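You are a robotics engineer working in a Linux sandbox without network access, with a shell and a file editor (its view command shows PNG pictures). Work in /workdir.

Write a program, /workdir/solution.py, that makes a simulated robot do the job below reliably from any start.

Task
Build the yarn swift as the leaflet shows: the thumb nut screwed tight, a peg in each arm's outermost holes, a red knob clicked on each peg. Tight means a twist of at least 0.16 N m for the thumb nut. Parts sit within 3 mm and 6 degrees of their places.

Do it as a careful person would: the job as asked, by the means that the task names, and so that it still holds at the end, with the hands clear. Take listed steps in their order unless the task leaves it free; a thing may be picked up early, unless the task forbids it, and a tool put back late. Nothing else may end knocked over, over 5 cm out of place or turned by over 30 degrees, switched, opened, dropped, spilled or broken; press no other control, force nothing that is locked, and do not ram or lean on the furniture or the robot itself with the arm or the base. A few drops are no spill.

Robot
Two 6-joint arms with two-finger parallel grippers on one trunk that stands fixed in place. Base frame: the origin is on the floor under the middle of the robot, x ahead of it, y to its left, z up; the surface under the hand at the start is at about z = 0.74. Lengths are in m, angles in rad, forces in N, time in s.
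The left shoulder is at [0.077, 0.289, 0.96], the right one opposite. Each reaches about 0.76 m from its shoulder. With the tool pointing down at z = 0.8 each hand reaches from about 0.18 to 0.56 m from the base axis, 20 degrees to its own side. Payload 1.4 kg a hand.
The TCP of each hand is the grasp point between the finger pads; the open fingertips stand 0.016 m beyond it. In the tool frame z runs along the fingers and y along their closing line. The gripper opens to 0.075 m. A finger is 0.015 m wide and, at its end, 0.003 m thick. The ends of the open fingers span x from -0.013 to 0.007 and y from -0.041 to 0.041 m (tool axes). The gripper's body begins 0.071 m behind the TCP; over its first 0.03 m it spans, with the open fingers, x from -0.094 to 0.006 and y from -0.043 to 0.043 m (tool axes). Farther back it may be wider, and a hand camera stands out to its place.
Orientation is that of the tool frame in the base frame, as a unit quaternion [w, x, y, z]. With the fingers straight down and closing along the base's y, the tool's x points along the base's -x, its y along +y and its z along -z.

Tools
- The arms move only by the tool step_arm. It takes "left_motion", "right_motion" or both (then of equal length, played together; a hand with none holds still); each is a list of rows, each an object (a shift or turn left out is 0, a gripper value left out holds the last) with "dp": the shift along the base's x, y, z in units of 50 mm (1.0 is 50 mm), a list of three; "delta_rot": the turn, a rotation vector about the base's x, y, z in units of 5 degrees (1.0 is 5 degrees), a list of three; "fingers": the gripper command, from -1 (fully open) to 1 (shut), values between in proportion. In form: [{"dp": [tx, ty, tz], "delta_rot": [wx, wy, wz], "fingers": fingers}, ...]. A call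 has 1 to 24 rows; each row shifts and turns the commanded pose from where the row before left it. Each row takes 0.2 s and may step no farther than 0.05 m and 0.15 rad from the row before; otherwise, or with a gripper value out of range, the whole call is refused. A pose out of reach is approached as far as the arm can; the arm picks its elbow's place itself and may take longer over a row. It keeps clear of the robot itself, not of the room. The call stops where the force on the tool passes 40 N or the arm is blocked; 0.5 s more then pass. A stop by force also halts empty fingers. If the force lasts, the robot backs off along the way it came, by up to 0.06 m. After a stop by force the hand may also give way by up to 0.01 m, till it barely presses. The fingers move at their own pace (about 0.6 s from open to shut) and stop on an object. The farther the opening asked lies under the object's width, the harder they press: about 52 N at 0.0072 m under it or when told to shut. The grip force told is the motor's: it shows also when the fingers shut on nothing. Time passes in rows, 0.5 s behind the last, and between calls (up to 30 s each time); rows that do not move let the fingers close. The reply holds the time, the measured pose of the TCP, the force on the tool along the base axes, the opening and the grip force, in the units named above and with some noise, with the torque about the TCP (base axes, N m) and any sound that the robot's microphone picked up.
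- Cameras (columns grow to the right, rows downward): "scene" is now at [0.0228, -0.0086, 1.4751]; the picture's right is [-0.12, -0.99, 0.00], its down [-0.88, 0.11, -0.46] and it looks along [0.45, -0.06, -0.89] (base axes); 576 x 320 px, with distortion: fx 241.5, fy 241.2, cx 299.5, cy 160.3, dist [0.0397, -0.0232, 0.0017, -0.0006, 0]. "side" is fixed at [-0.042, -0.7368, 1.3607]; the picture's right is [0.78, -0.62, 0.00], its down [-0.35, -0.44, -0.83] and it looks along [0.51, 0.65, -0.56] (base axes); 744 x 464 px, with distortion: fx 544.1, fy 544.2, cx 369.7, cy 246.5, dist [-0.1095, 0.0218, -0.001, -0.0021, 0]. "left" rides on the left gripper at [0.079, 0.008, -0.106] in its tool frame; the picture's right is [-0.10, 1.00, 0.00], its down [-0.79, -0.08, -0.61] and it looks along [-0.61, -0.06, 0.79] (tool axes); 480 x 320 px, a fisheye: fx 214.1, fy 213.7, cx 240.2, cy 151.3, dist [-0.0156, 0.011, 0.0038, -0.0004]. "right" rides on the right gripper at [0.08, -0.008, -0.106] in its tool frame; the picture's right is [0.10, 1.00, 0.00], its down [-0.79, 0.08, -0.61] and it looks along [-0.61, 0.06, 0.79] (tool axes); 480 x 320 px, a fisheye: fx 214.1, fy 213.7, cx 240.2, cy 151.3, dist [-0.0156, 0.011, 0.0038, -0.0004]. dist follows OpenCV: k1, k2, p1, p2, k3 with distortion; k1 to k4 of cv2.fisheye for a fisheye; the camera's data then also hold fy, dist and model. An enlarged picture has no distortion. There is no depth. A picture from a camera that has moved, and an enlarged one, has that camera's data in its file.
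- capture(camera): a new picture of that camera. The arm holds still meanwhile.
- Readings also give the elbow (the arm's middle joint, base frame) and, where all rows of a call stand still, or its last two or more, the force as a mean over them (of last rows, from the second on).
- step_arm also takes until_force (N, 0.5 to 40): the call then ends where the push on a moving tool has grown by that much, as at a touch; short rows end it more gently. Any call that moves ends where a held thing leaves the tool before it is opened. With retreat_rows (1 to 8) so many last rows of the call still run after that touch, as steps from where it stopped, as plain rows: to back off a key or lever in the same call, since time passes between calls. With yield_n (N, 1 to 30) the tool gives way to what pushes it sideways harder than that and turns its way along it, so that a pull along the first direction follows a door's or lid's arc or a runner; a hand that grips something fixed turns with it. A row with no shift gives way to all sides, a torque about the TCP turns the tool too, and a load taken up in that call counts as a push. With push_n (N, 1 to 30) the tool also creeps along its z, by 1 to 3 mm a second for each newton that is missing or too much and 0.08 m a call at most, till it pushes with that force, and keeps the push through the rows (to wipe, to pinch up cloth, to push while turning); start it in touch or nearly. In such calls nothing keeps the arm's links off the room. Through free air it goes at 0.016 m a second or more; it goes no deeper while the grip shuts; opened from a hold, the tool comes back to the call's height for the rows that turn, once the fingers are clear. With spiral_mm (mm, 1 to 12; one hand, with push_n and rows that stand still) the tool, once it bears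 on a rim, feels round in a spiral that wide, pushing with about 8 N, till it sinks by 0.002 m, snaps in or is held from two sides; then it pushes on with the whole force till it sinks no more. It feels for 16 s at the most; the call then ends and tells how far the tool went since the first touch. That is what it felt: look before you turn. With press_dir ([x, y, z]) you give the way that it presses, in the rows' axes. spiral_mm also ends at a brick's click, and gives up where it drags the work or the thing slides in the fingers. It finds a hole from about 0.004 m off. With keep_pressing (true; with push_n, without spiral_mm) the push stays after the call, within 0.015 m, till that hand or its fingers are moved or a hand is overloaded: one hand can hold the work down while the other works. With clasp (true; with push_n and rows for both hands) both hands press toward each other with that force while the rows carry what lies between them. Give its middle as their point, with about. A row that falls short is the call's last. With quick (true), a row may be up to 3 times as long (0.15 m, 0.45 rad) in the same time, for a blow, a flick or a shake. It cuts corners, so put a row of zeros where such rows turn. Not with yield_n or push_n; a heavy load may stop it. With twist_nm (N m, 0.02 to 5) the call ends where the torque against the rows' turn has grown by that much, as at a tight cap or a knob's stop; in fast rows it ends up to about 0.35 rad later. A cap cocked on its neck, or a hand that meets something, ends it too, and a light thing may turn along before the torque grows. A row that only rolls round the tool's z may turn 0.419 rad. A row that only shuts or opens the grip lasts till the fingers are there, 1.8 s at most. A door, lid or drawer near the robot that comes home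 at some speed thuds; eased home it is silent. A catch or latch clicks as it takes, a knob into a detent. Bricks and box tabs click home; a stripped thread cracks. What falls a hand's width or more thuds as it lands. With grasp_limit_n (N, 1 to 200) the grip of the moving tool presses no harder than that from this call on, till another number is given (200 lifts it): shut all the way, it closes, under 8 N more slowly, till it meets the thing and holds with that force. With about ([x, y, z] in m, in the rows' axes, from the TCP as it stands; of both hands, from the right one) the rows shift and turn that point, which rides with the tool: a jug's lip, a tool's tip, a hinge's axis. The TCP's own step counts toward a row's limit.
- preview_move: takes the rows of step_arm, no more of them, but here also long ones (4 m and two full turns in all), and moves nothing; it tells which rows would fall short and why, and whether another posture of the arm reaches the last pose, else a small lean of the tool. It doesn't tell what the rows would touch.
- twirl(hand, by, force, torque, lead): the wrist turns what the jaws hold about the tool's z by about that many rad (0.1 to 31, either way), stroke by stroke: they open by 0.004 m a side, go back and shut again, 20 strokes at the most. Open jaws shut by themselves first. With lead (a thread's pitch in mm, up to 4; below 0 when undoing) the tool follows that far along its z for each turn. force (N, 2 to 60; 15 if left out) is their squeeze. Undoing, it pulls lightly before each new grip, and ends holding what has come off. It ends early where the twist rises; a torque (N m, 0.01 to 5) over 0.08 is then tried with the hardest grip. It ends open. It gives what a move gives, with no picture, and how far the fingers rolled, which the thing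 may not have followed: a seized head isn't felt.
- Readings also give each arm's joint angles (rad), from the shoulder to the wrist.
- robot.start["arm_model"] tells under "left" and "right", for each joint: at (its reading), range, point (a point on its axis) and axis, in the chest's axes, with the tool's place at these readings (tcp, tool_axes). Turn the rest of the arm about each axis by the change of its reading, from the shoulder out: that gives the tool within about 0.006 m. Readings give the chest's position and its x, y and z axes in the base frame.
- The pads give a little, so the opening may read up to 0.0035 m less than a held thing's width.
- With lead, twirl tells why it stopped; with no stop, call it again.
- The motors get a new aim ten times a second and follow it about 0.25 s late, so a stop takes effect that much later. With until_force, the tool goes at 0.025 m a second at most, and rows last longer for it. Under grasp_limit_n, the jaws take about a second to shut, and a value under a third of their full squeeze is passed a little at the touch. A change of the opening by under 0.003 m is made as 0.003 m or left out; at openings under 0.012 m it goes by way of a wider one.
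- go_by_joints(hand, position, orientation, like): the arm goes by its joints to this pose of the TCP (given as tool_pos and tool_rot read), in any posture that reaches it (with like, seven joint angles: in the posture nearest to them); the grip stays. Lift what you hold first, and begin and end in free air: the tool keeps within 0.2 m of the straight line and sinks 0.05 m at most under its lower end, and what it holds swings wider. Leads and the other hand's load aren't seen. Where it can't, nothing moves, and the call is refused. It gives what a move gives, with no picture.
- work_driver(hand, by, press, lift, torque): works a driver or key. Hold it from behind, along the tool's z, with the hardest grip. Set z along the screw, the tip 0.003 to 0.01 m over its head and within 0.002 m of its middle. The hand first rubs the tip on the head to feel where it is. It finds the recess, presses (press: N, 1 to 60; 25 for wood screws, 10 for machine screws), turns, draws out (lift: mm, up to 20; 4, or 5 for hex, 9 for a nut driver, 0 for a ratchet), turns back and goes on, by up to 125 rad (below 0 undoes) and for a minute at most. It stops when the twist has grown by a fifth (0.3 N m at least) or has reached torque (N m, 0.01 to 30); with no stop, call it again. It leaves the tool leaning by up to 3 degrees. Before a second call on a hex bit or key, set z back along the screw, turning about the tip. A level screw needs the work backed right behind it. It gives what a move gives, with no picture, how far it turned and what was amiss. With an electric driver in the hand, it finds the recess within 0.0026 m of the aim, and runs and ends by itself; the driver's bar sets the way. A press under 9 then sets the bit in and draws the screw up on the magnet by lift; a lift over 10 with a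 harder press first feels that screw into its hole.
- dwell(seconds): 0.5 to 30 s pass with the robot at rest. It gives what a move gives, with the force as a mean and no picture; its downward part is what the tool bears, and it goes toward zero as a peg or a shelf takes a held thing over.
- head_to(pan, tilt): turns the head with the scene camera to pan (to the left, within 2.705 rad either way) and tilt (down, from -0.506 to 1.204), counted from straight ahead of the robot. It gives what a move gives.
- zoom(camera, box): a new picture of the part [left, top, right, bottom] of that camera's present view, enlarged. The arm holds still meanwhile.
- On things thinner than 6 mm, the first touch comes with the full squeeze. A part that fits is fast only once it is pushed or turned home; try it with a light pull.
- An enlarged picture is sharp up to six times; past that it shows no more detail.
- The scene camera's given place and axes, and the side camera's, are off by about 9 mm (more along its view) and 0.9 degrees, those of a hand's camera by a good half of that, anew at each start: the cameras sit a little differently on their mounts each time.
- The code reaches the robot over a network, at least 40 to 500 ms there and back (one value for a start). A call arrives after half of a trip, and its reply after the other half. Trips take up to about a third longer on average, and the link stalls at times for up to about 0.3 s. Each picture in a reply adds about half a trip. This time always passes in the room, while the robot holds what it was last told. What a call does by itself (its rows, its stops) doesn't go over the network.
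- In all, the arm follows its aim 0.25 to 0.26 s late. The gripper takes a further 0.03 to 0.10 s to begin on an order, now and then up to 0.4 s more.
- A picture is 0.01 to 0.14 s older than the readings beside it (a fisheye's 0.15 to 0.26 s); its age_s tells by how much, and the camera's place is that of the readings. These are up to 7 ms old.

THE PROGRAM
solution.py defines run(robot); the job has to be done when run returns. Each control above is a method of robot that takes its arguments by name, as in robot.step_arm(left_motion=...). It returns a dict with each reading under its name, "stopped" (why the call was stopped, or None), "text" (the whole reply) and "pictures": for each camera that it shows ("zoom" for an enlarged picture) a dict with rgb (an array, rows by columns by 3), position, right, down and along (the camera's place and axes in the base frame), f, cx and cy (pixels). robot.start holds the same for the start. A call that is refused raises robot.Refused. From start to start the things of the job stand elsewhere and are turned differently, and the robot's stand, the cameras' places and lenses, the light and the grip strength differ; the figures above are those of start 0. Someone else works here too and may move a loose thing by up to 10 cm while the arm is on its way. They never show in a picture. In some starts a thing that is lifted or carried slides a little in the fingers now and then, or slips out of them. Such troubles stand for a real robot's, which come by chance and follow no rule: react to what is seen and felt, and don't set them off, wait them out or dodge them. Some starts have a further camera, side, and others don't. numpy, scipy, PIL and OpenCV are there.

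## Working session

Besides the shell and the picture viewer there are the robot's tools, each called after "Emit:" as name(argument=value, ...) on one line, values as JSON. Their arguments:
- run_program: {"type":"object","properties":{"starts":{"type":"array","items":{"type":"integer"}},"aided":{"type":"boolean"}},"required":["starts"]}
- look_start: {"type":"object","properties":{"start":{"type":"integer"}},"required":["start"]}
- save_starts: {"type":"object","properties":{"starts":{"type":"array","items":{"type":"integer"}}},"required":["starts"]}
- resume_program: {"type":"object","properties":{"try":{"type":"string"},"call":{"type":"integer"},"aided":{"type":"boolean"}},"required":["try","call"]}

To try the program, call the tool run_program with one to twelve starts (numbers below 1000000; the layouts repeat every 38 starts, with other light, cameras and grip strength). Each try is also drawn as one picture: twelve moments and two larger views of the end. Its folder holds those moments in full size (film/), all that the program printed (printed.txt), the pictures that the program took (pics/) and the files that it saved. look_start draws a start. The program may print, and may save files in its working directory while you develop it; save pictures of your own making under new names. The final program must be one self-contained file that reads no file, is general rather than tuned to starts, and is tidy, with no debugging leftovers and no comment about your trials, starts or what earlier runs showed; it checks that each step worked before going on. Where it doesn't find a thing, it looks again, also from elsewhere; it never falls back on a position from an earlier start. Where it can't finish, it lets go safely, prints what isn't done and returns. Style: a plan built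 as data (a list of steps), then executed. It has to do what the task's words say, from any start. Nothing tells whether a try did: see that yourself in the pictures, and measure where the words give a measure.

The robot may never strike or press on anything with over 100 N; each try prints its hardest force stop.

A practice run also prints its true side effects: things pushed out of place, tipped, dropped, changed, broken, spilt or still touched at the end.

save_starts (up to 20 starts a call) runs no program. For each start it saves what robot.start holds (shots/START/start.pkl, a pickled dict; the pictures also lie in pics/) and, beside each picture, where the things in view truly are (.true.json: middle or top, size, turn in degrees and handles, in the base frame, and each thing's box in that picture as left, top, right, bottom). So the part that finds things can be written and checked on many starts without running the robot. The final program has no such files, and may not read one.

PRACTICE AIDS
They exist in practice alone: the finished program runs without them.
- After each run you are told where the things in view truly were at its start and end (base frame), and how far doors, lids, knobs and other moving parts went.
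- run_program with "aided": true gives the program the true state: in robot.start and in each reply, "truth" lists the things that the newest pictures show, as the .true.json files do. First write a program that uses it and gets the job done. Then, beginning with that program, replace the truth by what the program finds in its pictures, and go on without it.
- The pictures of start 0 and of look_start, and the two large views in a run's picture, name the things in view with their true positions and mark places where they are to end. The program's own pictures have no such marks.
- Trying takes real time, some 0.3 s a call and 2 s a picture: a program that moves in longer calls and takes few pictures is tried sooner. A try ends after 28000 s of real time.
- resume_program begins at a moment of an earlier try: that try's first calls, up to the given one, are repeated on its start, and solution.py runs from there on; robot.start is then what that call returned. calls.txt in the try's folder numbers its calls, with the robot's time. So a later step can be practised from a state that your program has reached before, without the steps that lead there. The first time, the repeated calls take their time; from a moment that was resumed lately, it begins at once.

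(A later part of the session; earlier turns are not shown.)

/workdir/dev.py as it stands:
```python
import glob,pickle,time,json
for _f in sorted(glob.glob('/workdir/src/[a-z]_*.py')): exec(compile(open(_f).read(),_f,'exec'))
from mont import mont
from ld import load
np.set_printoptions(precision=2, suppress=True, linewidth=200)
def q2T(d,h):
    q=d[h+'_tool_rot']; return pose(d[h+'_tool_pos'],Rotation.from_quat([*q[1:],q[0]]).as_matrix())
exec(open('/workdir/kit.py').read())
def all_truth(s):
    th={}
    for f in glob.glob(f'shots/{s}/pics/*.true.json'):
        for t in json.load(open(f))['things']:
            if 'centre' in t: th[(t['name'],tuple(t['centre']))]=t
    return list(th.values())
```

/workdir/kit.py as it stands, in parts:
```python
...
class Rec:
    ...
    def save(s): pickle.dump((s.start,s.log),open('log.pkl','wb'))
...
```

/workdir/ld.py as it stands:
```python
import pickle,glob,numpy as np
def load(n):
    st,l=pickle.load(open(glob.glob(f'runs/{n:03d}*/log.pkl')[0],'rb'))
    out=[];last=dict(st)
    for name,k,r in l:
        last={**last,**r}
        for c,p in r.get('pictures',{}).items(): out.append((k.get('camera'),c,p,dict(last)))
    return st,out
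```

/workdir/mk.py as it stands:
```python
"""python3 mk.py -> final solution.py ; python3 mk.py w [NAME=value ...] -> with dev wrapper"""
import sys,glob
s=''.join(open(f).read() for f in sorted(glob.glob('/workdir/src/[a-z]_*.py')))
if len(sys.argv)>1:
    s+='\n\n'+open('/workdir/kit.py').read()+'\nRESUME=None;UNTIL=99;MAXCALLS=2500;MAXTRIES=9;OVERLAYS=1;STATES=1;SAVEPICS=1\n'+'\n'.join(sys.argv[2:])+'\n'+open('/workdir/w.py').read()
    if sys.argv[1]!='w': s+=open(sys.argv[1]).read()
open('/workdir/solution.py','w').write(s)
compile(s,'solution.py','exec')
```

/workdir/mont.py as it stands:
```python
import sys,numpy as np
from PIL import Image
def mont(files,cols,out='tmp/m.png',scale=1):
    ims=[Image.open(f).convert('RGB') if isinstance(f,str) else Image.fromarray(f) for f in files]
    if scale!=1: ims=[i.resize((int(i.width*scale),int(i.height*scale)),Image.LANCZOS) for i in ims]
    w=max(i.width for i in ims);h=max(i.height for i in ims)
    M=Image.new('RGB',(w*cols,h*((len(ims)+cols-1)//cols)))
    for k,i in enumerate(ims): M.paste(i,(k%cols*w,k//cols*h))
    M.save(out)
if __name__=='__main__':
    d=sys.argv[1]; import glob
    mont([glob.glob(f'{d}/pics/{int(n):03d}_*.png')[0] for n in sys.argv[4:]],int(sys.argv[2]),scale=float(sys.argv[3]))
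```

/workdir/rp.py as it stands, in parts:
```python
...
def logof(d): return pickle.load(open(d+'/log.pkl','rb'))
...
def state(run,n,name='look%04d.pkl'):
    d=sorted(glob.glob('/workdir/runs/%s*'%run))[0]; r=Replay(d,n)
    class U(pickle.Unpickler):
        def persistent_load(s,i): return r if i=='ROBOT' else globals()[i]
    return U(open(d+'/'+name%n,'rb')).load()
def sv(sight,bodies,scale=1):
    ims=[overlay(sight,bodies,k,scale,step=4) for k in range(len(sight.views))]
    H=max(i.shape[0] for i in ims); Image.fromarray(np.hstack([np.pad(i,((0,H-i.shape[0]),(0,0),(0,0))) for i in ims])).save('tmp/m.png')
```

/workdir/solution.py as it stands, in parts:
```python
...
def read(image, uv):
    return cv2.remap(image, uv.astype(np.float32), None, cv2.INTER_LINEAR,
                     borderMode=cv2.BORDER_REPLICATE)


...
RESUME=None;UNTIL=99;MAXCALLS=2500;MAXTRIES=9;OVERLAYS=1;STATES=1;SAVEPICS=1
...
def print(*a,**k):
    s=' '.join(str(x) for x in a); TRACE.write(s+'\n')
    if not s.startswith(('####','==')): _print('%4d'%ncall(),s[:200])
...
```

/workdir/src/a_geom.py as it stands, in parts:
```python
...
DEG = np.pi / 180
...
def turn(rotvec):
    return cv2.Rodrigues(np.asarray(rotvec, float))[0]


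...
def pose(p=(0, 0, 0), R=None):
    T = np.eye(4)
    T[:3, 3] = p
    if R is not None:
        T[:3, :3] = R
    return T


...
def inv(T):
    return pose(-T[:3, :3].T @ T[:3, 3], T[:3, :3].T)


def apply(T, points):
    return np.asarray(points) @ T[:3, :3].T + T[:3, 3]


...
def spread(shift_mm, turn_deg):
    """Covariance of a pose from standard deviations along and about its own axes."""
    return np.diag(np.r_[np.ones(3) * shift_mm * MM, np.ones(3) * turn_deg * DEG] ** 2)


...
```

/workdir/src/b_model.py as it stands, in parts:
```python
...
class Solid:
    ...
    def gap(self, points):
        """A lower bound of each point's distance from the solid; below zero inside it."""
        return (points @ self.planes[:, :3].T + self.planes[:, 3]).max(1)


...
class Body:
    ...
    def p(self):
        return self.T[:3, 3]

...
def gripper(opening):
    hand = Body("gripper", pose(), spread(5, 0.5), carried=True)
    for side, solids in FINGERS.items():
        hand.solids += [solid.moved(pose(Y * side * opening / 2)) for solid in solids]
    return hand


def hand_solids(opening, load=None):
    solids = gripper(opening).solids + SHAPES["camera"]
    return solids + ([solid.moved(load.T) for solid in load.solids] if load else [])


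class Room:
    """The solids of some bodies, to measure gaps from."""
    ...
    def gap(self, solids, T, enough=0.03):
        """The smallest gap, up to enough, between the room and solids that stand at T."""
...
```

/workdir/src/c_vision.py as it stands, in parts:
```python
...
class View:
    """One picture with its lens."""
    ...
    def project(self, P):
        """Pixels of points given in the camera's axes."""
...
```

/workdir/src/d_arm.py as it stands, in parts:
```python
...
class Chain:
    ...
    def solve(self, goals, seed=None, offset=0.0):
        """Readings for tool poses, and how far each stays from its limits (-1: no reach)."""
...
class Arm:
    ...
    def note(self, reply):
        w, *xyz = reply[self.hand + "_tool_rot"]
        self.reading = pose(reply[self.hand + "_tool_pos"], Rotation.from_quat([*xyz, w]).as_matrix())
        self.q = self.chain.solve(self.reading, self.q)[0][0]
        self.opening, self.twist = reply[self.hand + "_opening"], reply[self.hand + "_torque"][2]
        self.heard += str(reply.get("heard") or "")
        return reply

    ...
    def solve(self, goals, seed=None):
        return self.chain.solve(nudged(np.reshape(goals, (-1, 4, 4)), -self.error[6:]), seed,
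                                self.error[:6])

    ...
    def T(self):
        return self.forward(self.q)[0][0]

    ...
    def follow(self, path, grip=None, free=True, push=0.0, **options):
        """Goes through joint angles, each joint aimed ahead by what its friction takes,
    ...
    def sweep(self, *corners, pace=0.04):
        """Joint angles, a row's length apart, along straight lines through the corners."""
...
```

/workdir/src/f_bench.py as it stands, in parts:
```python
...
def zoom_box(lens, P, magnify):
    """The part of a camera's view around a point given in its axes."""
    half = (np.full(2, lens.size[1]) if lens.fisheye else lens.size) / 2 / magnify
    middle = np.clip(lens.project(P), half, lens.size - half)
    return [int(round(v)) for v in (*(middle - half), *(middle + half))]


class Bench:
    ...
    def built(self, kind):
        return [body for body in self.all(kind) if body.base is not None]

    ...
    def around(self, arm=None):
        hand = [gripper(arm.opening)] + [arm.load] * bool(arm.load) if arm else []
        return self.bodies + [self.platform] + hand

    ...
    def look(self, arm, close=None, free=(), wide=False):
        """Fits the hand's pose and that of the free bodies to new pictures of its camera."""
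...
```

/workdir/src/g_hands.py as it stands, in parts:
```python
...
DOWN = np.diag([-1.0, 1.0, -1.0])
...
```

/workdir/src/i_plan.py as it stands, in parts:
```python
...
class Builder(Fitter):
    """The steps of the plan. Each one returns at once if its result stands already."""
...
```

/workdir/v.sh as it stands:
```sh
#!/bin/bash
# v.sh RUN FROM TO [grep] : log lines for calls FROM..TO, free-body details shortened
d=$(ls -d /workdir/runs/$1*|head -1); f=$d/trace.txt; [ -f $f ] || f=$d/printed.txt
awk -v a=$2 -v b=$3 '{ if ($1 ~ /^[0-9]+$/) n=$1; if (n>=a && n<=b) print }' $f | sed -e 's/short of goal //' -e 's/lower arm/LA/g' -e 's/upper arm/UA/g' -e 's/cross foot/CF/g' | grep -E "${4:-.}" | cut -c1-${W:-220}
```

```bash
cd /workdir && W=140 ./v.sh 034_start18 545 560 | grep -v trim | head -30; echo; W=150 ./v.sh 034_start39 484 610 | grep -vE 'trim|soft|grip' | head -90
```

```text
 545  look [-0.4 0.4 0.9 0.2 -0.2 0.1] board 0.95 | foot [-0.8 0.3 0 0 0 0.3] 0.00/0 E[-4,-4,0]y0t0/0 | LA [0.9 -0.3 0 -2.7 -0.2 0.6] 0.00/0
#### done: click knob 4 onto a peg 34 calls
== checkpoint real 1238s call 545
 545 turn_arms 0.020 0.052
 546 travel left [260, 370, 1010] off [5 -4 10 2 -2 -2]
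 547 travel right [260, -370, 1010] off [2.8 -0.9 -3.4 0.3 0 1.0]
 550 forget peg@[260, -136, 817]
take the hands away and check the swift: a peg is not in its place
 550 recover
== checkpoint real 1244s call 550
#### done: find the parts 3 calls
== checkpoint real 1246s call 553
 553 survey peg
 556  find 0.55 | peg@[299, -193, 756] t90 0.74 E[-1,-3,-2]t90/86 | knob@[370, -138, 749] t0 0.92 E[0,-5,-2]t0/86 
 556 turn_arms 0.026 0.140
 556 relocate peg@[299, -193, 756]
 556  take <c13.4 right peg@[299, -193, 756] pitch 87 along -4 roll 0 tilt 90>
 557   travel right [342, -159, 819] off [1.7 -0.9 6.8 0 -1.2 0.3]
 557   inspect right peg@[299, -193, 756]
 559    look [6.0 -1.0 -4.1 0.8 -0.5 -0.2] board 0.66 | peg [0 -1.4 -1.3 -2.4 0 0] 0.94/180 E[-2,-4,-2]t90/86

 484   look [0.3 -1.0 0.4 0 0.1 0] board 1.00 | peg [0.2 0.1 -0.2 0.1 -0.1 0] 0.42/65 E[-3,-5,-3]t2/2 | foot [-0.1 0 0 0 0 0.1] 0.89/28 E[-6,-2,0]y2t0
 486  press_peg right  
 488   push 4 [4.2 1.8 -8.7 0.4 -0.8 -0.1] F [-1 -1 17] tz 0.03 open 0.0126
 488   -> press_peg False
the peg did not go in; once more
 489  line_up right UA@[386, -81, 807]  0.015 
 491   look [-0.4 0.8 -0.4 -0.1 0 -0.1] board 0.94 | peg [-0.5 -0.2 0.9 -0.5 0.1 -0.1] 0.50/137 E[-4,-4,-2]t1/1 | foot [0.1 0.2 0 0 0 -0.1] 0.99/92 E[
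 493   look [0.4 -0.5 0.6 0.1 -0.1 0] board 1.00 | peg [0.7 0.1 -1.2 0.5 -0.1 0] 0.55/64 E[-4,-4,-3]t2/2 | foot [-0.1 0 0 0 0 0] 1.00/29 E[-6,-2,0]y2t
 496   look [-0.3 0.9 0.1 0.1 0.2 0.5] board 1.00 | peg [3.3 0.5 -8.6 -0.5 6.8 0.2] 0.55/55 E[5,-5,-11]t5/2 | foot [0 0.1 0 0 0 0] 0.85/26 E[-6,-2,0]y
 503   look [-0.8 -0.1 -0.6 -0.3 -0.2 -0.3] board 0.94 | peg [1.7 -0.2 0.2 -0.3 -1.4 0.5] 0.61/89 E[7,-5,-10]t4/9 | foot [0 -0.1 0 0 0 -0.1] 0.97/106 
 508   look [0.1 0.2 0.2 0.2 0.1 0.2] board 1.00 | peg [0 0 -1.6 0.5 0.7 0.1] 0.35/54 E[8,-6,-12]t4/9 | foot [0 0 0 0 0 0.1] 0.83/30 E[-6,-2,0]y2t0/0 
 509  press_peg right  
 511   push 4 [2.0 0.7 -2.5 0.5 -0.4 -0.4] F [-1.8 0.5 9.4] tz 0.03 open 0.0126
 512   press [0 0 -7.0] went [-0.8 0.4 -0.2 -0.2 0 0.2] F [-0.4 -1.1 7.9]
 513   -> press_peg True
 513  let_go right 0.045
 514   !! right {'heard': 'thud'}
 517  look [0.3 -0.6 -0.2 -0.1 0.1 -0.4] board 0.98 | foot [0 0 0 0 0 -0.1] 0.96/84 E[-7,-2,0]y1t0/0 | LA [-0.2 0.1 0.1 -0.2 0.7 -0.1] 0.99/128 E[-7,-
 517  forget peg@[283, -203, 808]
push peg 3 into an outermost hole: the peg is not seen in its place
 517 recover
== checkpoint real 1231s call 519
 520 travel right [260, -370, 1010] off [-3.8 0.7 1.6 0.2 -0.3 -0.3]
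#### done: find the parts 4 calls
== checkpoint real 1235s call 523
 523 turn_arms -0.098 0.140
 523 take <c3.1 right peg@[489, -447, 752] pitch 4 along 0 roll 0 tilt 0>
 524  travel right [484, -446, 863] off [0 -1.4 -5.0 0.3 0 -0.1]
 524  inspect right peg@[489, -447, 752]
 526   look [0.6 2.0 0.5 -0.2 0.1 0.1] board 0.99 | peg [0.3 -0.3 0 0 0 0.1] 0.93/105 E[-1,-1,1]t0/0
 532  forget peg@[489, -448, 752]
 533  -> take True
 533 insert right UA@[387, -81, 807] 
 534  travel right [283, -204, 907] off [-0.3 -0.5 -3.4 -1.0 0.6 -0.2]
 534  watcher right 
 534  line_up right UA@[387, -81, 807]  0.015 
 536   look [0 -2.3 -1.3 -0.4 -0.6 -0.3] board 0.96 | peg [0.9 0.1 0 0.2 -0.6 0] 0.68/97 E[-5,-3,-2]t2/1 | foot [-0.3 -0.7 0 0 0 -0.3] 0.99/94 E[-7,-2
 542   look [-0.5 0.3 0.3 0 -0.1 0.1] board 1.00 | peg [0.4 0.1 -1.3 0.6 0.2 0] 0.53/66 E[-5,-4,-3]t2/2 | foot [2.1 -0.9 0 0 0 0.2] 0.96/26 E[-6,-4,0]
 544  press_peg right  
 546   press [0 0 -7.0] went [-2.1 0.5 -2.8 0.2 0.6 0.1] F [1.0 0.7 4.5]
 547   -> press_peg True
 547  let_go right 0.045
 551  look [0 0.5 -0.2 0.1 0.1 0.1] board 0.96 | foot [-2.4 0.6 0 0 0 -0.3] 0.99/138 E[-7,-2,0]y1t0/0 | LA [-2.3 0.8 0 0.1 0.1 0.5] 0.99/127 E[-7,-2,0
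#### done: push peg 3 into an outermost hole 28 calls
== checkpoint real 1284s call 551
 551 survey peg
 552  travel right [260, -370, 1010] off [-1.2 0.5 0.6 0.2 -0.2 0.4]
 555  find 0.55 MISSING
 555  view_from left -0.100 0.220 70
 556   travel left [325, 138, 929] off [0.7 0.8 -1.2 0.7 0 0.3]
 558   look [0.7 -5.0 -0.6 0.1 0 -0.3] board 0.92 | foot [1.4 -0.5 0 0 0 -0.1] 0.97/78 E[-7,-3,0]y1t0/0 | LA [1.1 -0.6 0 -0.2 0.1 0.1] 0.98/51 E[-7,-3
 558  find 0.55 | peg@[375, -95, 756] t90 1.00 E[71,-89,-98]t90/0 
 558 turn_arms -0.112 0.140
 558 relocate peg@[375, -95, 756]
push peg 4 into an outermost hole: no hand can take the peg
 558 recover
== checkpoint real 1310s call 560
 561 travel left [260, 370, 1010] off [0.9 0.5 0.1 -0.4 -0.3 -0.2]
 564 forget peg@[375, -95, 756]
#### done: find the parts 4 calls
== checkpoint real 1314s call 564
 564 survey peg
 567  find 0.55 MISSING
 567  view_from left -0.100 0.220 70
 568   travel left [325, 138, 929] off [-1.3 1.8 -0.7 0.3 -0.2 0.2]
 569   look [0.2 -0.1 0.3 0 -0.1 0] board 0.90 | foot [0.9 -0.5 0 0 0 -0.5] 1.00/31 E[-6,-3,0]y1t0/0 | LA [0.9 -0.8 -0.1 -0.1 0.1 0] 1.00/4 E[-6,-3,0]
 569  find 0.55 MISSING
 569  view_from right -0.100 0.220 70
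 570   travel left [260, 370, 1010] off [1.4 -1.2 0.2 0 -0.6 0]
 571   travel right [332, -302, 929] off [-2.6 -0.9 -0.9 0.1 0.2 -0.3]
 573   look [-0.4 -0.8 0.7 0 -0.2 -0.3] board 0.94 | foot [-0.8 -0.4 0 0 0 0.4] 0.92/51 E[-7,-3,0]y1t0/0 | LA [-0.9 -0.3 0 0.7 -0.4 -0.2] 0.94/54 E[-7
 573  find 0.55 MISSING
 573  view_from left -0.100 0.080 20
 574   travel right [260, -370, 1010] off [0.3 1.9 -0.2 -0.2 -0.2 -0.4]
 575   travel left [328, -2, 929] off [0.3 4.2 2.3 0.7 0.2 0.2]
 577   look [-0.3 -0.1 -2.4 0.2 -0.3 -0.4] board 0.79 | foot [0.1 1.7 0 0 0 -0.1] 0.79/56 E[-6,-2,0]y1t0/0 | LA [0 1.4 -0.1 -0.3 0.1 0] 0.95/244 E[-6,
 577  find 0.55 | peg@[305, -268, 756] t89 0.67 E[-4,-106,-97]t90/0 
 577 turn_arms -0.101 0.140
 577 take <c10.4 right peg@[305, -268, 756] pitch -52 along 4 roll 0 tilt 89>
 578  travel left [260, 370, 1010] off [2.0 1.1 -1.8 0 -0.6 -0.2]
 579  travel right [261, -349, 806] off [0.8 -0.1 3.6 -0.1 -0.5 0.2]
 579  inspect right peg@[305, -268, 756]
 581   look [1.1 -1.1 0.8 -0.5 0.6 0.1] board 0.93 | peg [0 -1.6 0 1.3 0 0] 0.06/48 E[-2,-107,-97]t90/0
 581   forget peg@[307, -269, 756]
push peg 4 into an outermost hole: the peg is not where it was
 581 recover
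== checkpoint real 1352s call 583
 584 travel right [260, -370, 1010] off [0.5 -0.8 -2.4 -0.2 0.2 0]
#### done: find the parts 4 calls
== checkpoint real 1357s call 587
```

```bash
cd /workdir && cat > ev.py <<'E'
"""ev.py RUN : calls at which a thing that is not in a hand moved or tipped noticeably (truth)"""
exec(open('rp.py').read())
import re
for d in sorted(glob.glob('runs/%s*'%sys.argv[1])):
    st,log=logof(d); print(d)
    m=re.findall(r"^RESUME=\('[^']*', ?(\d+)\)",open(d+'/solution.py').read(),re.M); base=int(m[-1]) if m else 0
    last={}; hands={h:(np.array(st[h+'_tool_pos']),st[h+'_opening']) for h in('left','right')}
    for i,(n,k,r) in enumerate(log,base+1):
        old=dict(hands)
        for h in hands:
            if h+'_tool_pos' in r: hands[h]=(np.array(r[h+'_tool_pos']),r[h+'_opening'])
        for t in r.get('truth',[]):
            if 'centre' not in t or not any(w in t['name'] for w in('swift','knob','nut','washer','foot')): continue
            c=np.array(t['centre']); L=last.setdefault(t['name'],[])
            near=min(L,key=lambda e:np.linalg.norm(e[0]-c),default=None)
            if near is not None and np.linalg.norm(near[0]-c)<0.012 and abs(min(near[1],180-near[1])-min(t['tilt'],180-t['tilt']))<15: near[0]=c; near[1]=t['tilt']; continue
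            held=any(np.linalg.norm(p-c)<0.07 and o>0.006 for p,o in list(hands.values())+list(old.values()))
            L.append([c,t['tilt']])
            if i>base+12 and not held and ('peg' in t['name'] and t['tilt']>12 or t['name']!='swift peg' and c[2]<0.79 or c[2]<0.7): print('  ',i,n,t['name'],np.round(c*1000).astype(int),'t',t['tilt'],r.get('heard',''))
        if r.get('heard') and 'snap' not in str(r['heard']): print('  ',i,'HEARD',r['heard'])
        if r.get('stopped'): print('  ',i,'STOPPED',r['stopped'])
E
python3 ev.py 034 | cut -c1-120 | head -70
```

```text
runs/034_start18
   478 step_arm peg knob [ 347 -110  762] t 85 
   479 step_arm peg knob [ 370 -133  761] t 86 
   538 STOPPED stopped in row 4 (right hand): the arm was blocked; the commanded pose is now the measured one
   539 STOPPED stopped in row 4 (right hand): the arm was blocked; the commanded pose is now the measured one
   568 step_arm peg knob [ 375 -301  762] t 86 
runs/034_start39
   514 step_arm swift peg [ 183 -203   68] t 42 thud
   514 HEARD thud
   515 step_arm swift peg [ 193 -209    7] t 90 
runs/034_start46
runs/034_start51
   696 step_arm swift peg [372 -16 846] t 91 
   696 step_arm peg knob [405  18 845] t 91 
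   698 step_arm swift peg [369 -17 833] t 86 
```

```bash
cd /workdir && W=170 ./v.sh 034_start18 466 482 | head -24;  W=170 ./v.sh 034_start18 530 546 | head -24; cat > t42.py <<'E'
exec(open('rp.py').read())
st,log=logof('runs/034_start18')
for n in range(474,481):
    nm,k,r=log[n-1]; print(n,nm,list(k),[(t['name'][-4:],np.round(np.array(t['centre'])*1000).astype(int).tolist(),t['tilt']) for t in r['truth'] if 'peg' in t['name'] and 'centre' in t])
E
python3 t42.py
```

```text
 466   soft  [-0.1 -2.6 -3.7 -1.0 -0.1 0] F [-1.0 1.2 5.1] tz -0.03 open 0.0224
 467   soft  [-0.4 0.4 5.3 0.4 -0.2 0] F [1.5 4.9 0.6] tz -0.06 open 0.0224
 467   -> press_knob True
 467  let_go right 0.045
 468   grip 0.035 ->0.0356
 471  look [0.3 0.1 0.5 0 0 0] board 0.91 | foot [-1.8 -0.1 0 0 0 0.3] 0.92/36 E[-3,-2,0]y0t0/0 | LA [1.7 0.5 0.2 -0.5 -0.2 0.1] 0.97/270 E[-3,-2,0]y0t1/0 | UA [0.5 -1.8 
#### done: click knob 2 onto a peg 24 calls
== checkpoint real 1088s call 471
 471 turn_arms 0.052 0.140
 471 take <c3.3 right knob@[305, -171, 749] pitch 12 along 0 roll 0 tilt 0>
 472  travel right [294, -164, 817] off [1.6 2.2 4.3 0.5 -1.3 -0.4]
 472  inspect right knob@[305, -171, 749]
 474   look [0.6 0.7 4.2 0.5 0.1 -0.4] board 0.40 | knob [0.1 0.3 0 0 0 -0.1] 1.00/18 E[-2,-3,0]t0/0
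 476  trim 1 x [0.3 -1.1 -2.2 0 -0.2 -0.1] -> [1.2 0.6 0.1 0.1 -0.6 0.1] left 0.6
 477  grip 0.000 ->0.0224
 477  forget knob@[305, -171, 749]
 478  -> take True
 478 insert right peg@[483, -150, 811] 
 479  travel right [480, -150, 939] off [1.0 0.1 -3.0 0.3 0.6 0]
 479  watcher right 
 480   travel left [330, 300, 1040] off [0 -1.3 0.7 0 0 0]
 481   look [0.6 2.2 0.6 0 -0.2 0.1] board 0.96
 481  line_up right peg@[483, -150, 811]  0.007 left
 530   cross [-0.1 0.1 -0.1 0 0.2 0] 0.86/21 E[-5,-3,3]t2/1 base 0.95/75 E[-5,-3,2]t1/0 
 532   trim 2 x [1.6 -0.4 1.2 1.2 -2.7 0.6] -> [-0.4 0.1 0.3 1.5 -2.0 -0.2] left 0.8
 533   look [0.2 -0.2 -0.2 -0.1 0 0] board 1.00 | knob [0.1 -0.1 0.1 0 0.1 0] 0.71/58 E[-5,-4,3]t1/0 | foot [0 0.6 0 0 0 -0.1] 0.00/0 E[-4,-3,0]y0t0/0 | LA [0 -0.6 0 0 0 
 534   cross [-0.3 0.1 -0.1 0 0 0] 1.00/21 E[-5,-4,3]t1/0 base 0.92/78 E[-5,-4,2]t1/0 
 534   trim 0 x [-0.3 -0.3 0.3 1.5 -1.9 -0.4] -> [-0.3 -0.3 0.3 1.5 -1.9 -0.4] left 0.7
 535  soft  [0 -0.1 -2.0 0 0.1 0] F [-3.4 -2.7 0.8] tz -0.01 open 0.0224
 535  press_knob right  
 536   soft  [0 -0.3 -5.7 -0.3 0.3 -0.1] F [-8.5 -6.6 -1.6] tz 0.09 open 0.0224
 537   press [-1.2 -1.1 -7.8] went [-4.0 -3.9 -7.5 -1.2 1.3 0.1] F [-0.1 -0.1 8.5]
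 538   !! right {'stopped': 'stopped in row 4 (right hand): the arm was blocked; the commanded pose is now the measured one'}
 538   press [-2 -2 -12] went [3.5 3.6 2.1 0.8 -0.7 0.1] F [0.4 1.2 3.9]
 539   !! right {'stopped': 'stopped in row 4 (right hand): the arm was blocked; the commanded pose is now the measured one', 'heard': 'snap'}
 539   press [-2 -2 -15] went [-0.8 -0.3 -1.0 -0.2 0.2 0] F [-0.2 -0.7 3.8]
 540   soft  [-1.1 0.6 -1.7 -0.2 0 0.2] F [-4.2 -2.9 1.3] tz -0.01 open 0.0224
 541   soft  [0 0.3 7.4 0.1 -0.7 0.6] F [9.0 6.6 0.4] tz 0.03 open 0.0224
 541   -> press_knob True
 541  let_go right 0.045
 542   grip 0.035 ->0.0356
 545  look [-0.4 0.4 0.9 0.2 -0.2 0.1] board 0.95 | foot [-0.8 0.3 0 0 0 0.3] 0.00/0 E[-4,-4,0]y0t0/0 | LA [0.9 -0.3 0 -2.7 -0.2 0.6] 0.00/0 E[-3,-4,0]y0t2/0 | UA [-0.3 -
#### done: click knob 4 onto a peg 34 calls
== checkpoint real 1238s call 545
 545 turn_arms 0.020 0.052
 546 travel left [260, 370, 1010] off [5 -4 10 2 -2 -2]
474 zoom ['camera', 'box'] [(' peg', [505, 77, 853], 0), (' peg', [261, -129, 855], 0), (' peg', [486, -148, 854], 0), (' peg', [280, 97, 854], 0), ('knob', [445, -157, 759], 0), ('knob', [280, 97, 901], 0), ('knob', [307, -168, 759], 0), ('knob', [261, -129, 902], 0)]
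475 step_arm ['right_motion'] [(' peg', [505, 77, 853], 0), (' peg', [261, -129, 855], 0), (' peg', [486, -148, 854], 0), (' peg', [280, 97, 854], 0), ('knob', [445, -157, 759], 0), ('knob', [280, 97, 901], 0), ('knob', [307, -168, 759], 0), ('knob', [261, -129, 902], 0)]
476 step_arm ['right_motion'] [(' peg', [505, 77, 853], 0), (' peg', [261, -129, 855], 0), (' peg', [486, -148, 854], 0), (' peg', [280, 97, 854], 0), ('knob', [445, -157, 759], 0), ('knob', [280, 97, 901], 0), ('knob', [307, -168, 759], 0), ('knob', [261, -129, 902], 0)]
477 step_arm ['right_motion'] [(' peg', [505, 77, 853], 0), (' peg', [261, -129, 855], 0), (' peg', [486, -148, 854], 0), (' peg', [280, 97, 854], 0), ('knob', [445, -157, 759], 0), ('knob', [280, 97, 901], 0), ('knob', [307, -168, 759], 0), ('knob', [261, -129, 902], 0)]
478 step_arm ['right_motion'] [(' peg', [506, 76, 853], 0), (' peg', [318, -146, 758], 85), (' peg', [486, -148, 854], 0), (' peg', [280, 97, 854], 0), ('knob', [445, -157, 759], 0), ('knob', [280, 97, 901], 0), ('knob', [308, -166, 795], 0), ('knob', [347, -110, 762], 85)]
479 step_arm ['right_motion'] [(' peg', [506, 76, 853], 0), (' peg', [335, -162, 758], 86), (' peg', [486, -148, 854], 0), (' peg', [280, 97, 854], 0), ('knob', [445, -157, 759], 0), ('knob', [280, 97, 901], 0), ('knob', [483, -150, 935], 2), ('knob', [370, -133, 761], 86)]
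480 step_arm ['left_motion'] [(' peg', [506, 76, 853], 0), (' peg', [335, -162, 758], 86), (' peg', [486, -148, 854], 0), (' peg', [280, 97, 854], 0), ('knob', [445, -157, 759], 0), ('knob', [280, 97, 901], 0), ('knob', [483, -150, 935], 2), ('knob', [370, -133, 761], 86)]
```

```bash
cd /workdir && cat > t43.py <<'E'
exec(open('rp.py').read())
b,(arm,close,free,wide)=state('034_start18',474)
sight=b.look(arm,close,free,wide)
st,log=logof('runs/034_start18')
peg=min(b.built('peg'),key=lambda p:np.linalg.norm(p.p[:2]-[.26,-.13]))
print('peg',peg.p, 'knob',[r.p for r in peg.riders])
for n in (472,475,476,477,478):
    arm.note(log[n-1][2]); T=arm.T
    print(n,'tcp',np.round(T[:3,3]*1000),'open',arm.opening,'F',log[n-1][2]['right_force'],'peg foot',np.round(apply(inv(T),apply(peg.T,[0,0,.015]))*1000),'knob base',np.round(apply(inv(T),apply(peg.T,[0,0,.082]))*1000),'gap',Room(peg.family).gap(hand_solids(arm.opening),T))
sv(sight,b.around(arm),2)
E
python3 t43.py; ls runs/034_start18/film | head -20
```

```text
peg [ 0.26 -0.13  0.81] knob [array([ 0.26, -0.13,  0.89])]
472 tcp [ 293. -165.  817.] open 0.0396 F [-0.5, 0.6, 2.0] peg foot [ 46.  10. -19.] knob base [ 34.  10. -85.] gap 0.010711755619841898
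475 tcp [ 303. -168.  771.] open 0.0396 F [-1.5, 0.7, 1.3] peg foot [ 46.   7. -67.] knob base [  33.    8. -133.] gap 0.010188412409074032
476 tcp [ 302. -170.  768.] open 0.0396 F [-5.6, -0.3, 3.4] peg foot [ 46.   8. -69.] knob base [  33.    9. -135.] gap 0.010032490527390137
477 tcp [ 303. -169.  768.] open 0.0224 F [-5.4, -1.6, 3.6] peg foot [ 47.   8. -70.] knob base [  34.    8. -135.] gap 0.009472756492921841
478 tcp [ 304. -166.  805.] open 0.0224 F [0.2, -1.5, -4.1] peg foot [ 53.   3. -33.] knob base [ 40.   4. -99.] gap 0.008195836039880222
00_0s.png
01_66s.png
02_98s.png
03_155s.png
04_247s.png
05_348s.png
06_546s.png
07_714s.png
08_881s.png
09_944s.png
10_999s.png
11_1030s.png
```

```bash
cd /workdir && python3 - <<'E'
from PIL import Image
im=Image.open('start0/pics/000_side.png'); print(im.size)
im.crop((150,0,560,300)).resize((1230,900),Image.LANCZOS).save('tmp/m.png')
E
ls runs/034_start18/; ls runs/034_start18/pics | head -3
```

```text
(744, 464)
calls.txt
cross0341.pkl
cross0347.pkl
cross0399.pkl
cross0402.pkl
cross0407.pkl
cross0410.pkl
cross0484.pkl
cross0489.pkl
cross0495.pkl
cross0499.pkl
cross0525.pkl
cross0530.pkl
cross0534.pkl
film
film.png
log.pkl
look0017.pkl
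look0024.pkl
look0032.pkl
look0042.pkl
look0047.pkl
look0050.pkl
look0057.pkl
look0062.pkl
look0064.pkl
look0074.pkl
look0077.pkl
look0084.pkl
look0087.pkl
look0089.pkl
look0098.pkl
look0101.pkl
look0108.pkl
look0113.pkl
look0122.pkl
look0126.pkl
look0133.pkl
look0141.pkl
look0146.pkl
look0151.pkl
look0155.pkl
look0161.pkl
look0166.pkl
look0173.pkl
look0180.pkl
look0185.pkl
look0187.pkl
look0197.pkl
look0206.pkl
look0215.pkl
look0225.pkl
look0233.pkl
look0243.pkl
look0252.pkl
look0268.pkl
look0283.pkl
look0293.pkl
look0298.pkl
look0302.pkl
look0306.pkl
look0313.pkl
look0317.pkl
look0328.pkl
look0331.pkl
look0338.pkl
look0340.pkl
look0346.pkl
look0356.pkl
look0360.pkl
look0367.pkl
look0370.pkl
look0374.pkl
look0385.pkl
look0388.pkl
look0396.pkl
look0398.pkl
look0401.pkl
look0406.pkl
look0409.pkl
look0420.pkl
look0424.pkl
look0431.pkl
look0434.pkl
look0447.pkl
look0450.pkl
look0456.pkl
look0461.pkl
look0471.pkl
look0474.pkl
look0481.pkl
look0483.pkl
look0488.pkl
look0494.pkl
look0498.pkl
look0511.pkl
look0515.pkl
look0522.pkl
look0524.pkl
look0529.pkl
look0533.pkl
look0545.pkl
look0559.pkl
look0566.pkl
look0571.pkl
look0574.pkl
look0588.pkl
look0595.pkl
look0599.pkl
look0609.pkl
look0616.pkl
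look0628.pkl
look0640.pkl
o0006.jpg
o0009.jpg
o0013.jpg
o0017.jpg
o0024.jpg
o0032.jpg
o0042.jpg
o0047.jpg
o0050.jpg
o0057.jpg
o0062.jpg
o0064.jpg
o0074.jpg
o0077.jpg
o0084.jpg
o0087.jpg
o0089.jpg
o0098.jpg
o0101.jpg
o0108.jpg
o0113.jpg
o0122.jpg
o0126.jpg
o0133.jpg
o0141.jpg
o0146.jpg
o0151.jpg
o0155.jpg
o0161.jpg
o0166.jpg
o0173.jpg
o0180.jpg
o0185.jpg
o0187.jpg
o0197.jpg
o0206.jpg
o0215.jpg
o0225.jpg
o0233.jpg
o0243.jpg
o0252.jpg
o0268.jpg
o0283.jpg
o0293.jpg
o0298.jpg
o0302.jpg
o0306.jpg
o0313.jpg
o0317.jpg
o0328.jpg
o0331.jpg
o0338.jpg
o0340.jpg
o0341.jpg
o0346.jpg
o0347.jpg
o0356.jpg
o0360.jpg
o0367.jpg
o0370.jpg
o0374.jpg
o0385.jpg
o0388.jpg
o0396.jpg
o0398.jpg
o0399.jpg
o0401.jpg
o0402.jpg
o0406.jpg
o0407.jpg
o0409.jpg
o0410.jpg
o0420.jpg
o0424.jpg
o0431.jpg
o0434.jpg
o0447.jpg
o0450.jpg
o0456.jpg
o0461.jpg
o0471.jpg
o0474.jpg
o0481.jpg
o0483.jpg
o0484.jpg
o0488.jpg
o0489.jpg
o0494.jpg
o0495.jpg
o0498.jpg
o0499.jpg
o0511.jpg
o0515.jpg
o0522.jpg
o0524.jpg
o0525.jpg
o0529.jpg
o0530.jpg
o0533.jpg
o0534.jpg
o0545.jpg
o0550.jpg
o0553.jpg
o0556.jpg
o0559.jpg
o0566.jpg
o0571.jpg
o0574.jpg
o0585.jpg
o0588.jpg
o0595.jpg
o0599.jpg
o0609.jpg
o0613.jpg
o0616.jpg
o0622.jpg
o0625.jpg
o0628.jpg
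o0634.jpg
o0637.jpg
o0640.jpg
pics
printed.txt
solution.py
state_122.pkl
state_13.pkl
state_151.pkl
state_180.pkl
state_294.pkl
state_328.pkl
state_356.pkl
state_385.pkl
state_420.pkl
state_447.pkl
state_47.pkl
state_471.pkl
state_511.pkl
state_545.pkl
state_550.pkl
state_553.pkl
state_581.pkl
state_585.pkl
state_609.pkl
state_618.pkl
state_622.pkl
state_630.pkl
state_634.pkl
state_74.pkl
state_98.pkl
trace.txt
000_left.json
000_left.png
000_right.json
```

```bash
cd /workdir && cat kit.py | head -60; cat dev.py | head -40; cat > x35.py <<'E'

def run(robot):
    r=REC[0]=Rec(robot); b=Builder(r)
    try:
        arm=b.arms[1]
        cam=View(robot.start['pictures']['side'])
        for yaw,pitch in ((-50,0),(40,0),(-140,0),(40,60),(-50,-20)):
            for opening in ((0.02,) if pitch else (0.04,0.0)):
                T=pose((0.36,-0.42,0.98),turn(Z*yaw*DEG)@turn(-Y*pitch*DEG)@DOWN)
                q,m=arm.solve(T)
                print(yaw,pitch,m)
                if m[0]<0: continue
                arm.follow(arm.sweep(q[0]),opening)
                r.dwell(seconds=0.5)
                r.zoom(camera='side',box=zoom_box(cam,apply(inv(cam.T),apply(arm.T,[-0.01,0,-0.1])),1.7))
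    finally: r.save()
E
python3 mk.py x35.py
```

```text
import pickle,time
np.set_printoptions(precision=2, suppress=True, linewidth=200)
SPENT=Counter()
class Rec:
    def __init__(s,robot): s.r=robot; s.start=robot.start; s.Refused=robot.Refused; s.log=[]
    def __getattr__(s,n):
        if n.startswith('__') or n=='r': raise AttributeError(n)
        def f(**k):
            t=time.time(); r=getattr(s.r,n)(**k); s.log.append((n,k,r)); SPENT[n]+=time.time()-t; return r
        return f
    def save(s): pickle.dump((s.start,s.log),open('log.pkl','wb'))
def down(p,yaw=0,pitch=0): return pose(p,turn(Z*yaw*DEG)@turn(-Y*pitch*DEG)@np.diag([-1.,1,-1]))
def err(goal,T): return pose_errors(goal[None],T[None])[0]*np.r_[[1000]*3,[57.3]*3]
def truth_bodies(truth):
    out=[]; seen=set()
    w=[t for t in truth if t['name']=='thrust washer'][0]['centre']; o=np.array([w[0]+.01,w[1]-.19,.749])
    for t in truth:
        if 'yaw' not in t or (t['name'],tuple(t['centre'])) in seen: continue
        seen.add((t['name'],tuple(t['centre'])))
        c=np.array(t['centre']); n=t['name']; yaw=t['yaw']*DEG
        k={'cross foot':'cross foot','swift spacer':'spacer','thrust washer':'washer','thumb nut':'nut','swift peg':'peg','peg knob':'knob'}.get(n)
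        if n=='swift arm': k='upper arm' if t['tilt']>90 else 'lower arm'
        if not k: continue
        R=turn(Z*yaw)
        if 5<t['tilt']<170:
            d=c-o; out_=np.array([-1.,0,0]) if d[0]<-140 else np.array([1.,0,0]) if d[0]>160 else np.array([0,np.sign(d[1]),0])
            out_=np.array([-1.,0,0]) if d[0]<-.14 else np.array([1.,0,0]) if d[0]>.16 else out_
            if t['tilt']>80: out_=heading(yaw)
            R=turn(np.cross(Z,out_)*t['tilt']*DEG)@turn(Z*np.arctan2(out_[1],out_[0]))
        out.append(Body(k,pose(c-R[:,2]*t['size'][2]/2,R),spread([3,3,.5],[.3,.3,3])))
    return [Body('board',flat(*o)),Body('foot',flat(*o,-45*DEG),spread([3,3,.5],[.3,.3,3]))]+out
def overlay(s,bodies,k=0,scale=2,reach=3,crop=None,step=4):
    v=s.views[k]; im=cv2.resize(v.rgb.astype(np.uint8),None,fx=scale,fy=scale,interpolation=cv2.INTER_CUBIC)
    o=Outline(v,s.place(bodies),None,step)
    if len(o.P):
        off,ok=o.measure(v,reach)
        for uv,d,f in zip(o.uv,off,ok):
            u,w=((uv+0.5)*scale-0.5).round().astype(int)
            im[max(w-(scale>1),0):w+1,max(u-(scale>1),0):u+1]=(0,0,255) if f and abs(d)<1.3 else (255,0,255)
    if crop: im=im[crop[1]*scale:crop[3]*scale,crop[0]*scale:crop[2]*scale]
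    return im
def fmt(T): d=untwist(T); return '%s mm %s deg'%(np.round(d[:3]*1000,1),np.round(d[3:]/DEG,2))
from PIL import Image
NPIC=[0]
def show(sight,bodies,tag=''):
    ims=[overlay(sight,bodies,k,1,step=4) for k in range(len(sight.views))]
    H=max(i.shape[0] for i in ims); im=np.hstack([np.pad(i,((0,H-i.shape[0]),(0,0),(0,0))) for i in ims])
    NPIC[0]+=1; Image.fromarray(im).save('o%02d_%s.png'%(NPIC[0],tag))
def tr(r,name): return [(np.round(np.array(t['centre'])*1000),t['yaw'],t['tilt']) for t in r.get('truth',[]) if t['name']==name]
import io
class _P(pickle.Pickler):
    def persistent_id(s,o):
        if isinstance(o,Rec): return 'ROBOT'
        if isinstance(o,type) and globals().get(o.__name__) is o and o.__module__ not in ('builtins',) and not o.__module__.startswith(('numpy','scipy')): return o.__name__
def checkpoint(b,tag,extra=None):
    n=BASE[0]+len(b.robot.log); f=open('state_%d.pkl'%n,'wb')
    _P(f).dump((b,extra)); print('== checkpoint',tag,'call',n)
BASE=[0]
def restore(r,run,n):
    import glob
import glob,pickle,time,json
for _f in sorted(glob.glob('/workdir/src/[a-z]_*.py')): exec(compile(open(_f).read(),_f,'exec'))
from mont import mont
from ld import load
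np.set_printoptions(precision=2, suppress=True, linewidth=200)
def q2T(d,h):
    q=d[h+'_tool_rot']; return pose(d[h+'_tool_pos'],Rotation.from_quat([*q[1:],q[0]]).as_matrix())
exec(open('/workdir/kit.py').read())
def all_truth(s):
    th={}
    for f in glob.glob(f'shots/{s}/pics/*.true.json'):
        for t in json.load(open(f))['things']:
            if 'centre' in t: th[(t['name'],tuple(t['centre']))]=t
    return list(th.values())
```

Emit:
run_program(starts=[0], aided=true)

```text
start 0: the program ran to its end; ended at 32 s after 23 calls; force stops 0; side effects: none; picture: runs/035_start0/film.png
truly, at the start (base frame, m): cross foot middle [0.555, 0.195, 0.758], turned -88.0 degrees; swift spacer middle [0.317, 0.04, 0.762], turned -148.0 degrees; thrust washer middle [0.475, 0.11, 0.76], turned -90.0 degrees; swift arm middle [0.625, 0.135, 0.758], turned -90.0 degrees; swift arm middle [0.625, -0.295, 0.758], turned -90.0 degrees; swift peg middle [0.54, -0.313, 0.796], turned -90.0 degrees; swift peg middle [0.54, -0.358, 0.796], turned -90.0 degrees; swift peg middle [0.54, -0.403, 0.796], turned -90.0 degrees; swift peg middle [0.54, -0.448, 0.796], turned -90.0 degrees; thumb nut middle [0.405, 0.087, 0.758], turned 165.0 degrees; peg knob middle [0.516, -0.501, 0.754], turned -147.0 degrees; peg knob middle [0.467, -0.226, 0.759], turned 30.0 degrees; peg knob middle [0.344, -0.433, 0.759], turned -117.0 degrees; peg knob middle [0.317, -0.215, 0.75], turned 20.0 degrees; swift foot middle [0.485, -0.08, 0.794], turned -45.0 degrees; swift project board middle [0.495, -0.08, 0.753], turned -90.0 degrees
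truly, at the end (base frame, m): cross foot middle [0.555, 0.195, 0.758], turned -88.0 degrees; swift spacer middle [0.317, 0.04, 0.762], turned -148.0 degrees; thrust washer middle [0.475, 0.11, 0.76], turned -90.0 degrees; swift arm middle [0.625, 0.135, 0.758], turned -90.0 degrees; swift arm middle [0.625, -0.295, 0.758], turned -90.0 degrees; swift peg middle [0.54, -0.313, 0.796], turned -90.0 degrees; swift peg middle [0.54, -0.358, 0.796], turned -90.0 degrees; swift peg middle [0.54, -0.403, 0.796], turned -90.0 degrees; swift peg middle [0.54, -0.448, 0.796], turned -90.0 degrees; thumb nut middle [0.405, 0.087, 0.758], turned 165.0 degrees; peg knob middle [0.516, -0.501, 0.754], turned -147.0 degrees; peg knob middle [0.467, -0.226, 0.759], turned 30.0 degrees; peg knob middle [0.344, -0.433, 0.759], turned -117.0 degrees; peg knob middle [0.317, -0.215, 0.75], turned 20.0 degrees; swift foot middle [0.485, -0.08, 0.794], turned -45.0 degrees; swift project board middle [0.495, -0.08, 0.753], turned -90.0 degrees
   0 -50 0 [0.16]
   3 -50 0 [0.16]
   6 40 0 [0.18]
   9 40 0 [0.18]
  12 -140 0 [0.12]
  16 -140 0 [0.12]
  19 40 60 [0.22]
  23 -50 -20 [-1.]
```

```bash
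cd /workdir && cat > t44.py <<'E'
exec(open('dev.py').read())
st,log=pickle.load(open('runs/035_start0/log.pkl','rb'))
ims=[]
for n,k,r in log:
    if n!='zoom': last=r; continue
    v=View(r['pictures']['zoom']); T=q2T(last,'right'); op=last['right_opening']
    im=cv2.resize(v.rgb.astype(np.uint8),None,fx=1,fy=1)
    hand=gripper(op); hand.carried=False; hand.T=T; hand.cov=spread(8,3)
    for s in hand_solids(op):
        uv=v.project(apply(inv(v.T)@T,s.corners))
        cv2.polylines(im,[cv2.convexHull(uv.astype(np.int32))],True,(255,0,255),1)
    ims.append(im[:,120:-120])
print([i.shape for i in ims])
Image.fromarray(np.vstack([np.hstack([ims[0],ims[1],ims[2]]),np.hstack([ims[3],ims[5],ims[6]])])).save('tmp/m.png')
E
python3 t44.py
```

```text
[(462, 504, 3), (462, 504, 3), (462, 504, 3), (462, 504, 3), (462, 504, 3), (462, 504, 3), (462, 504, 3)]
```

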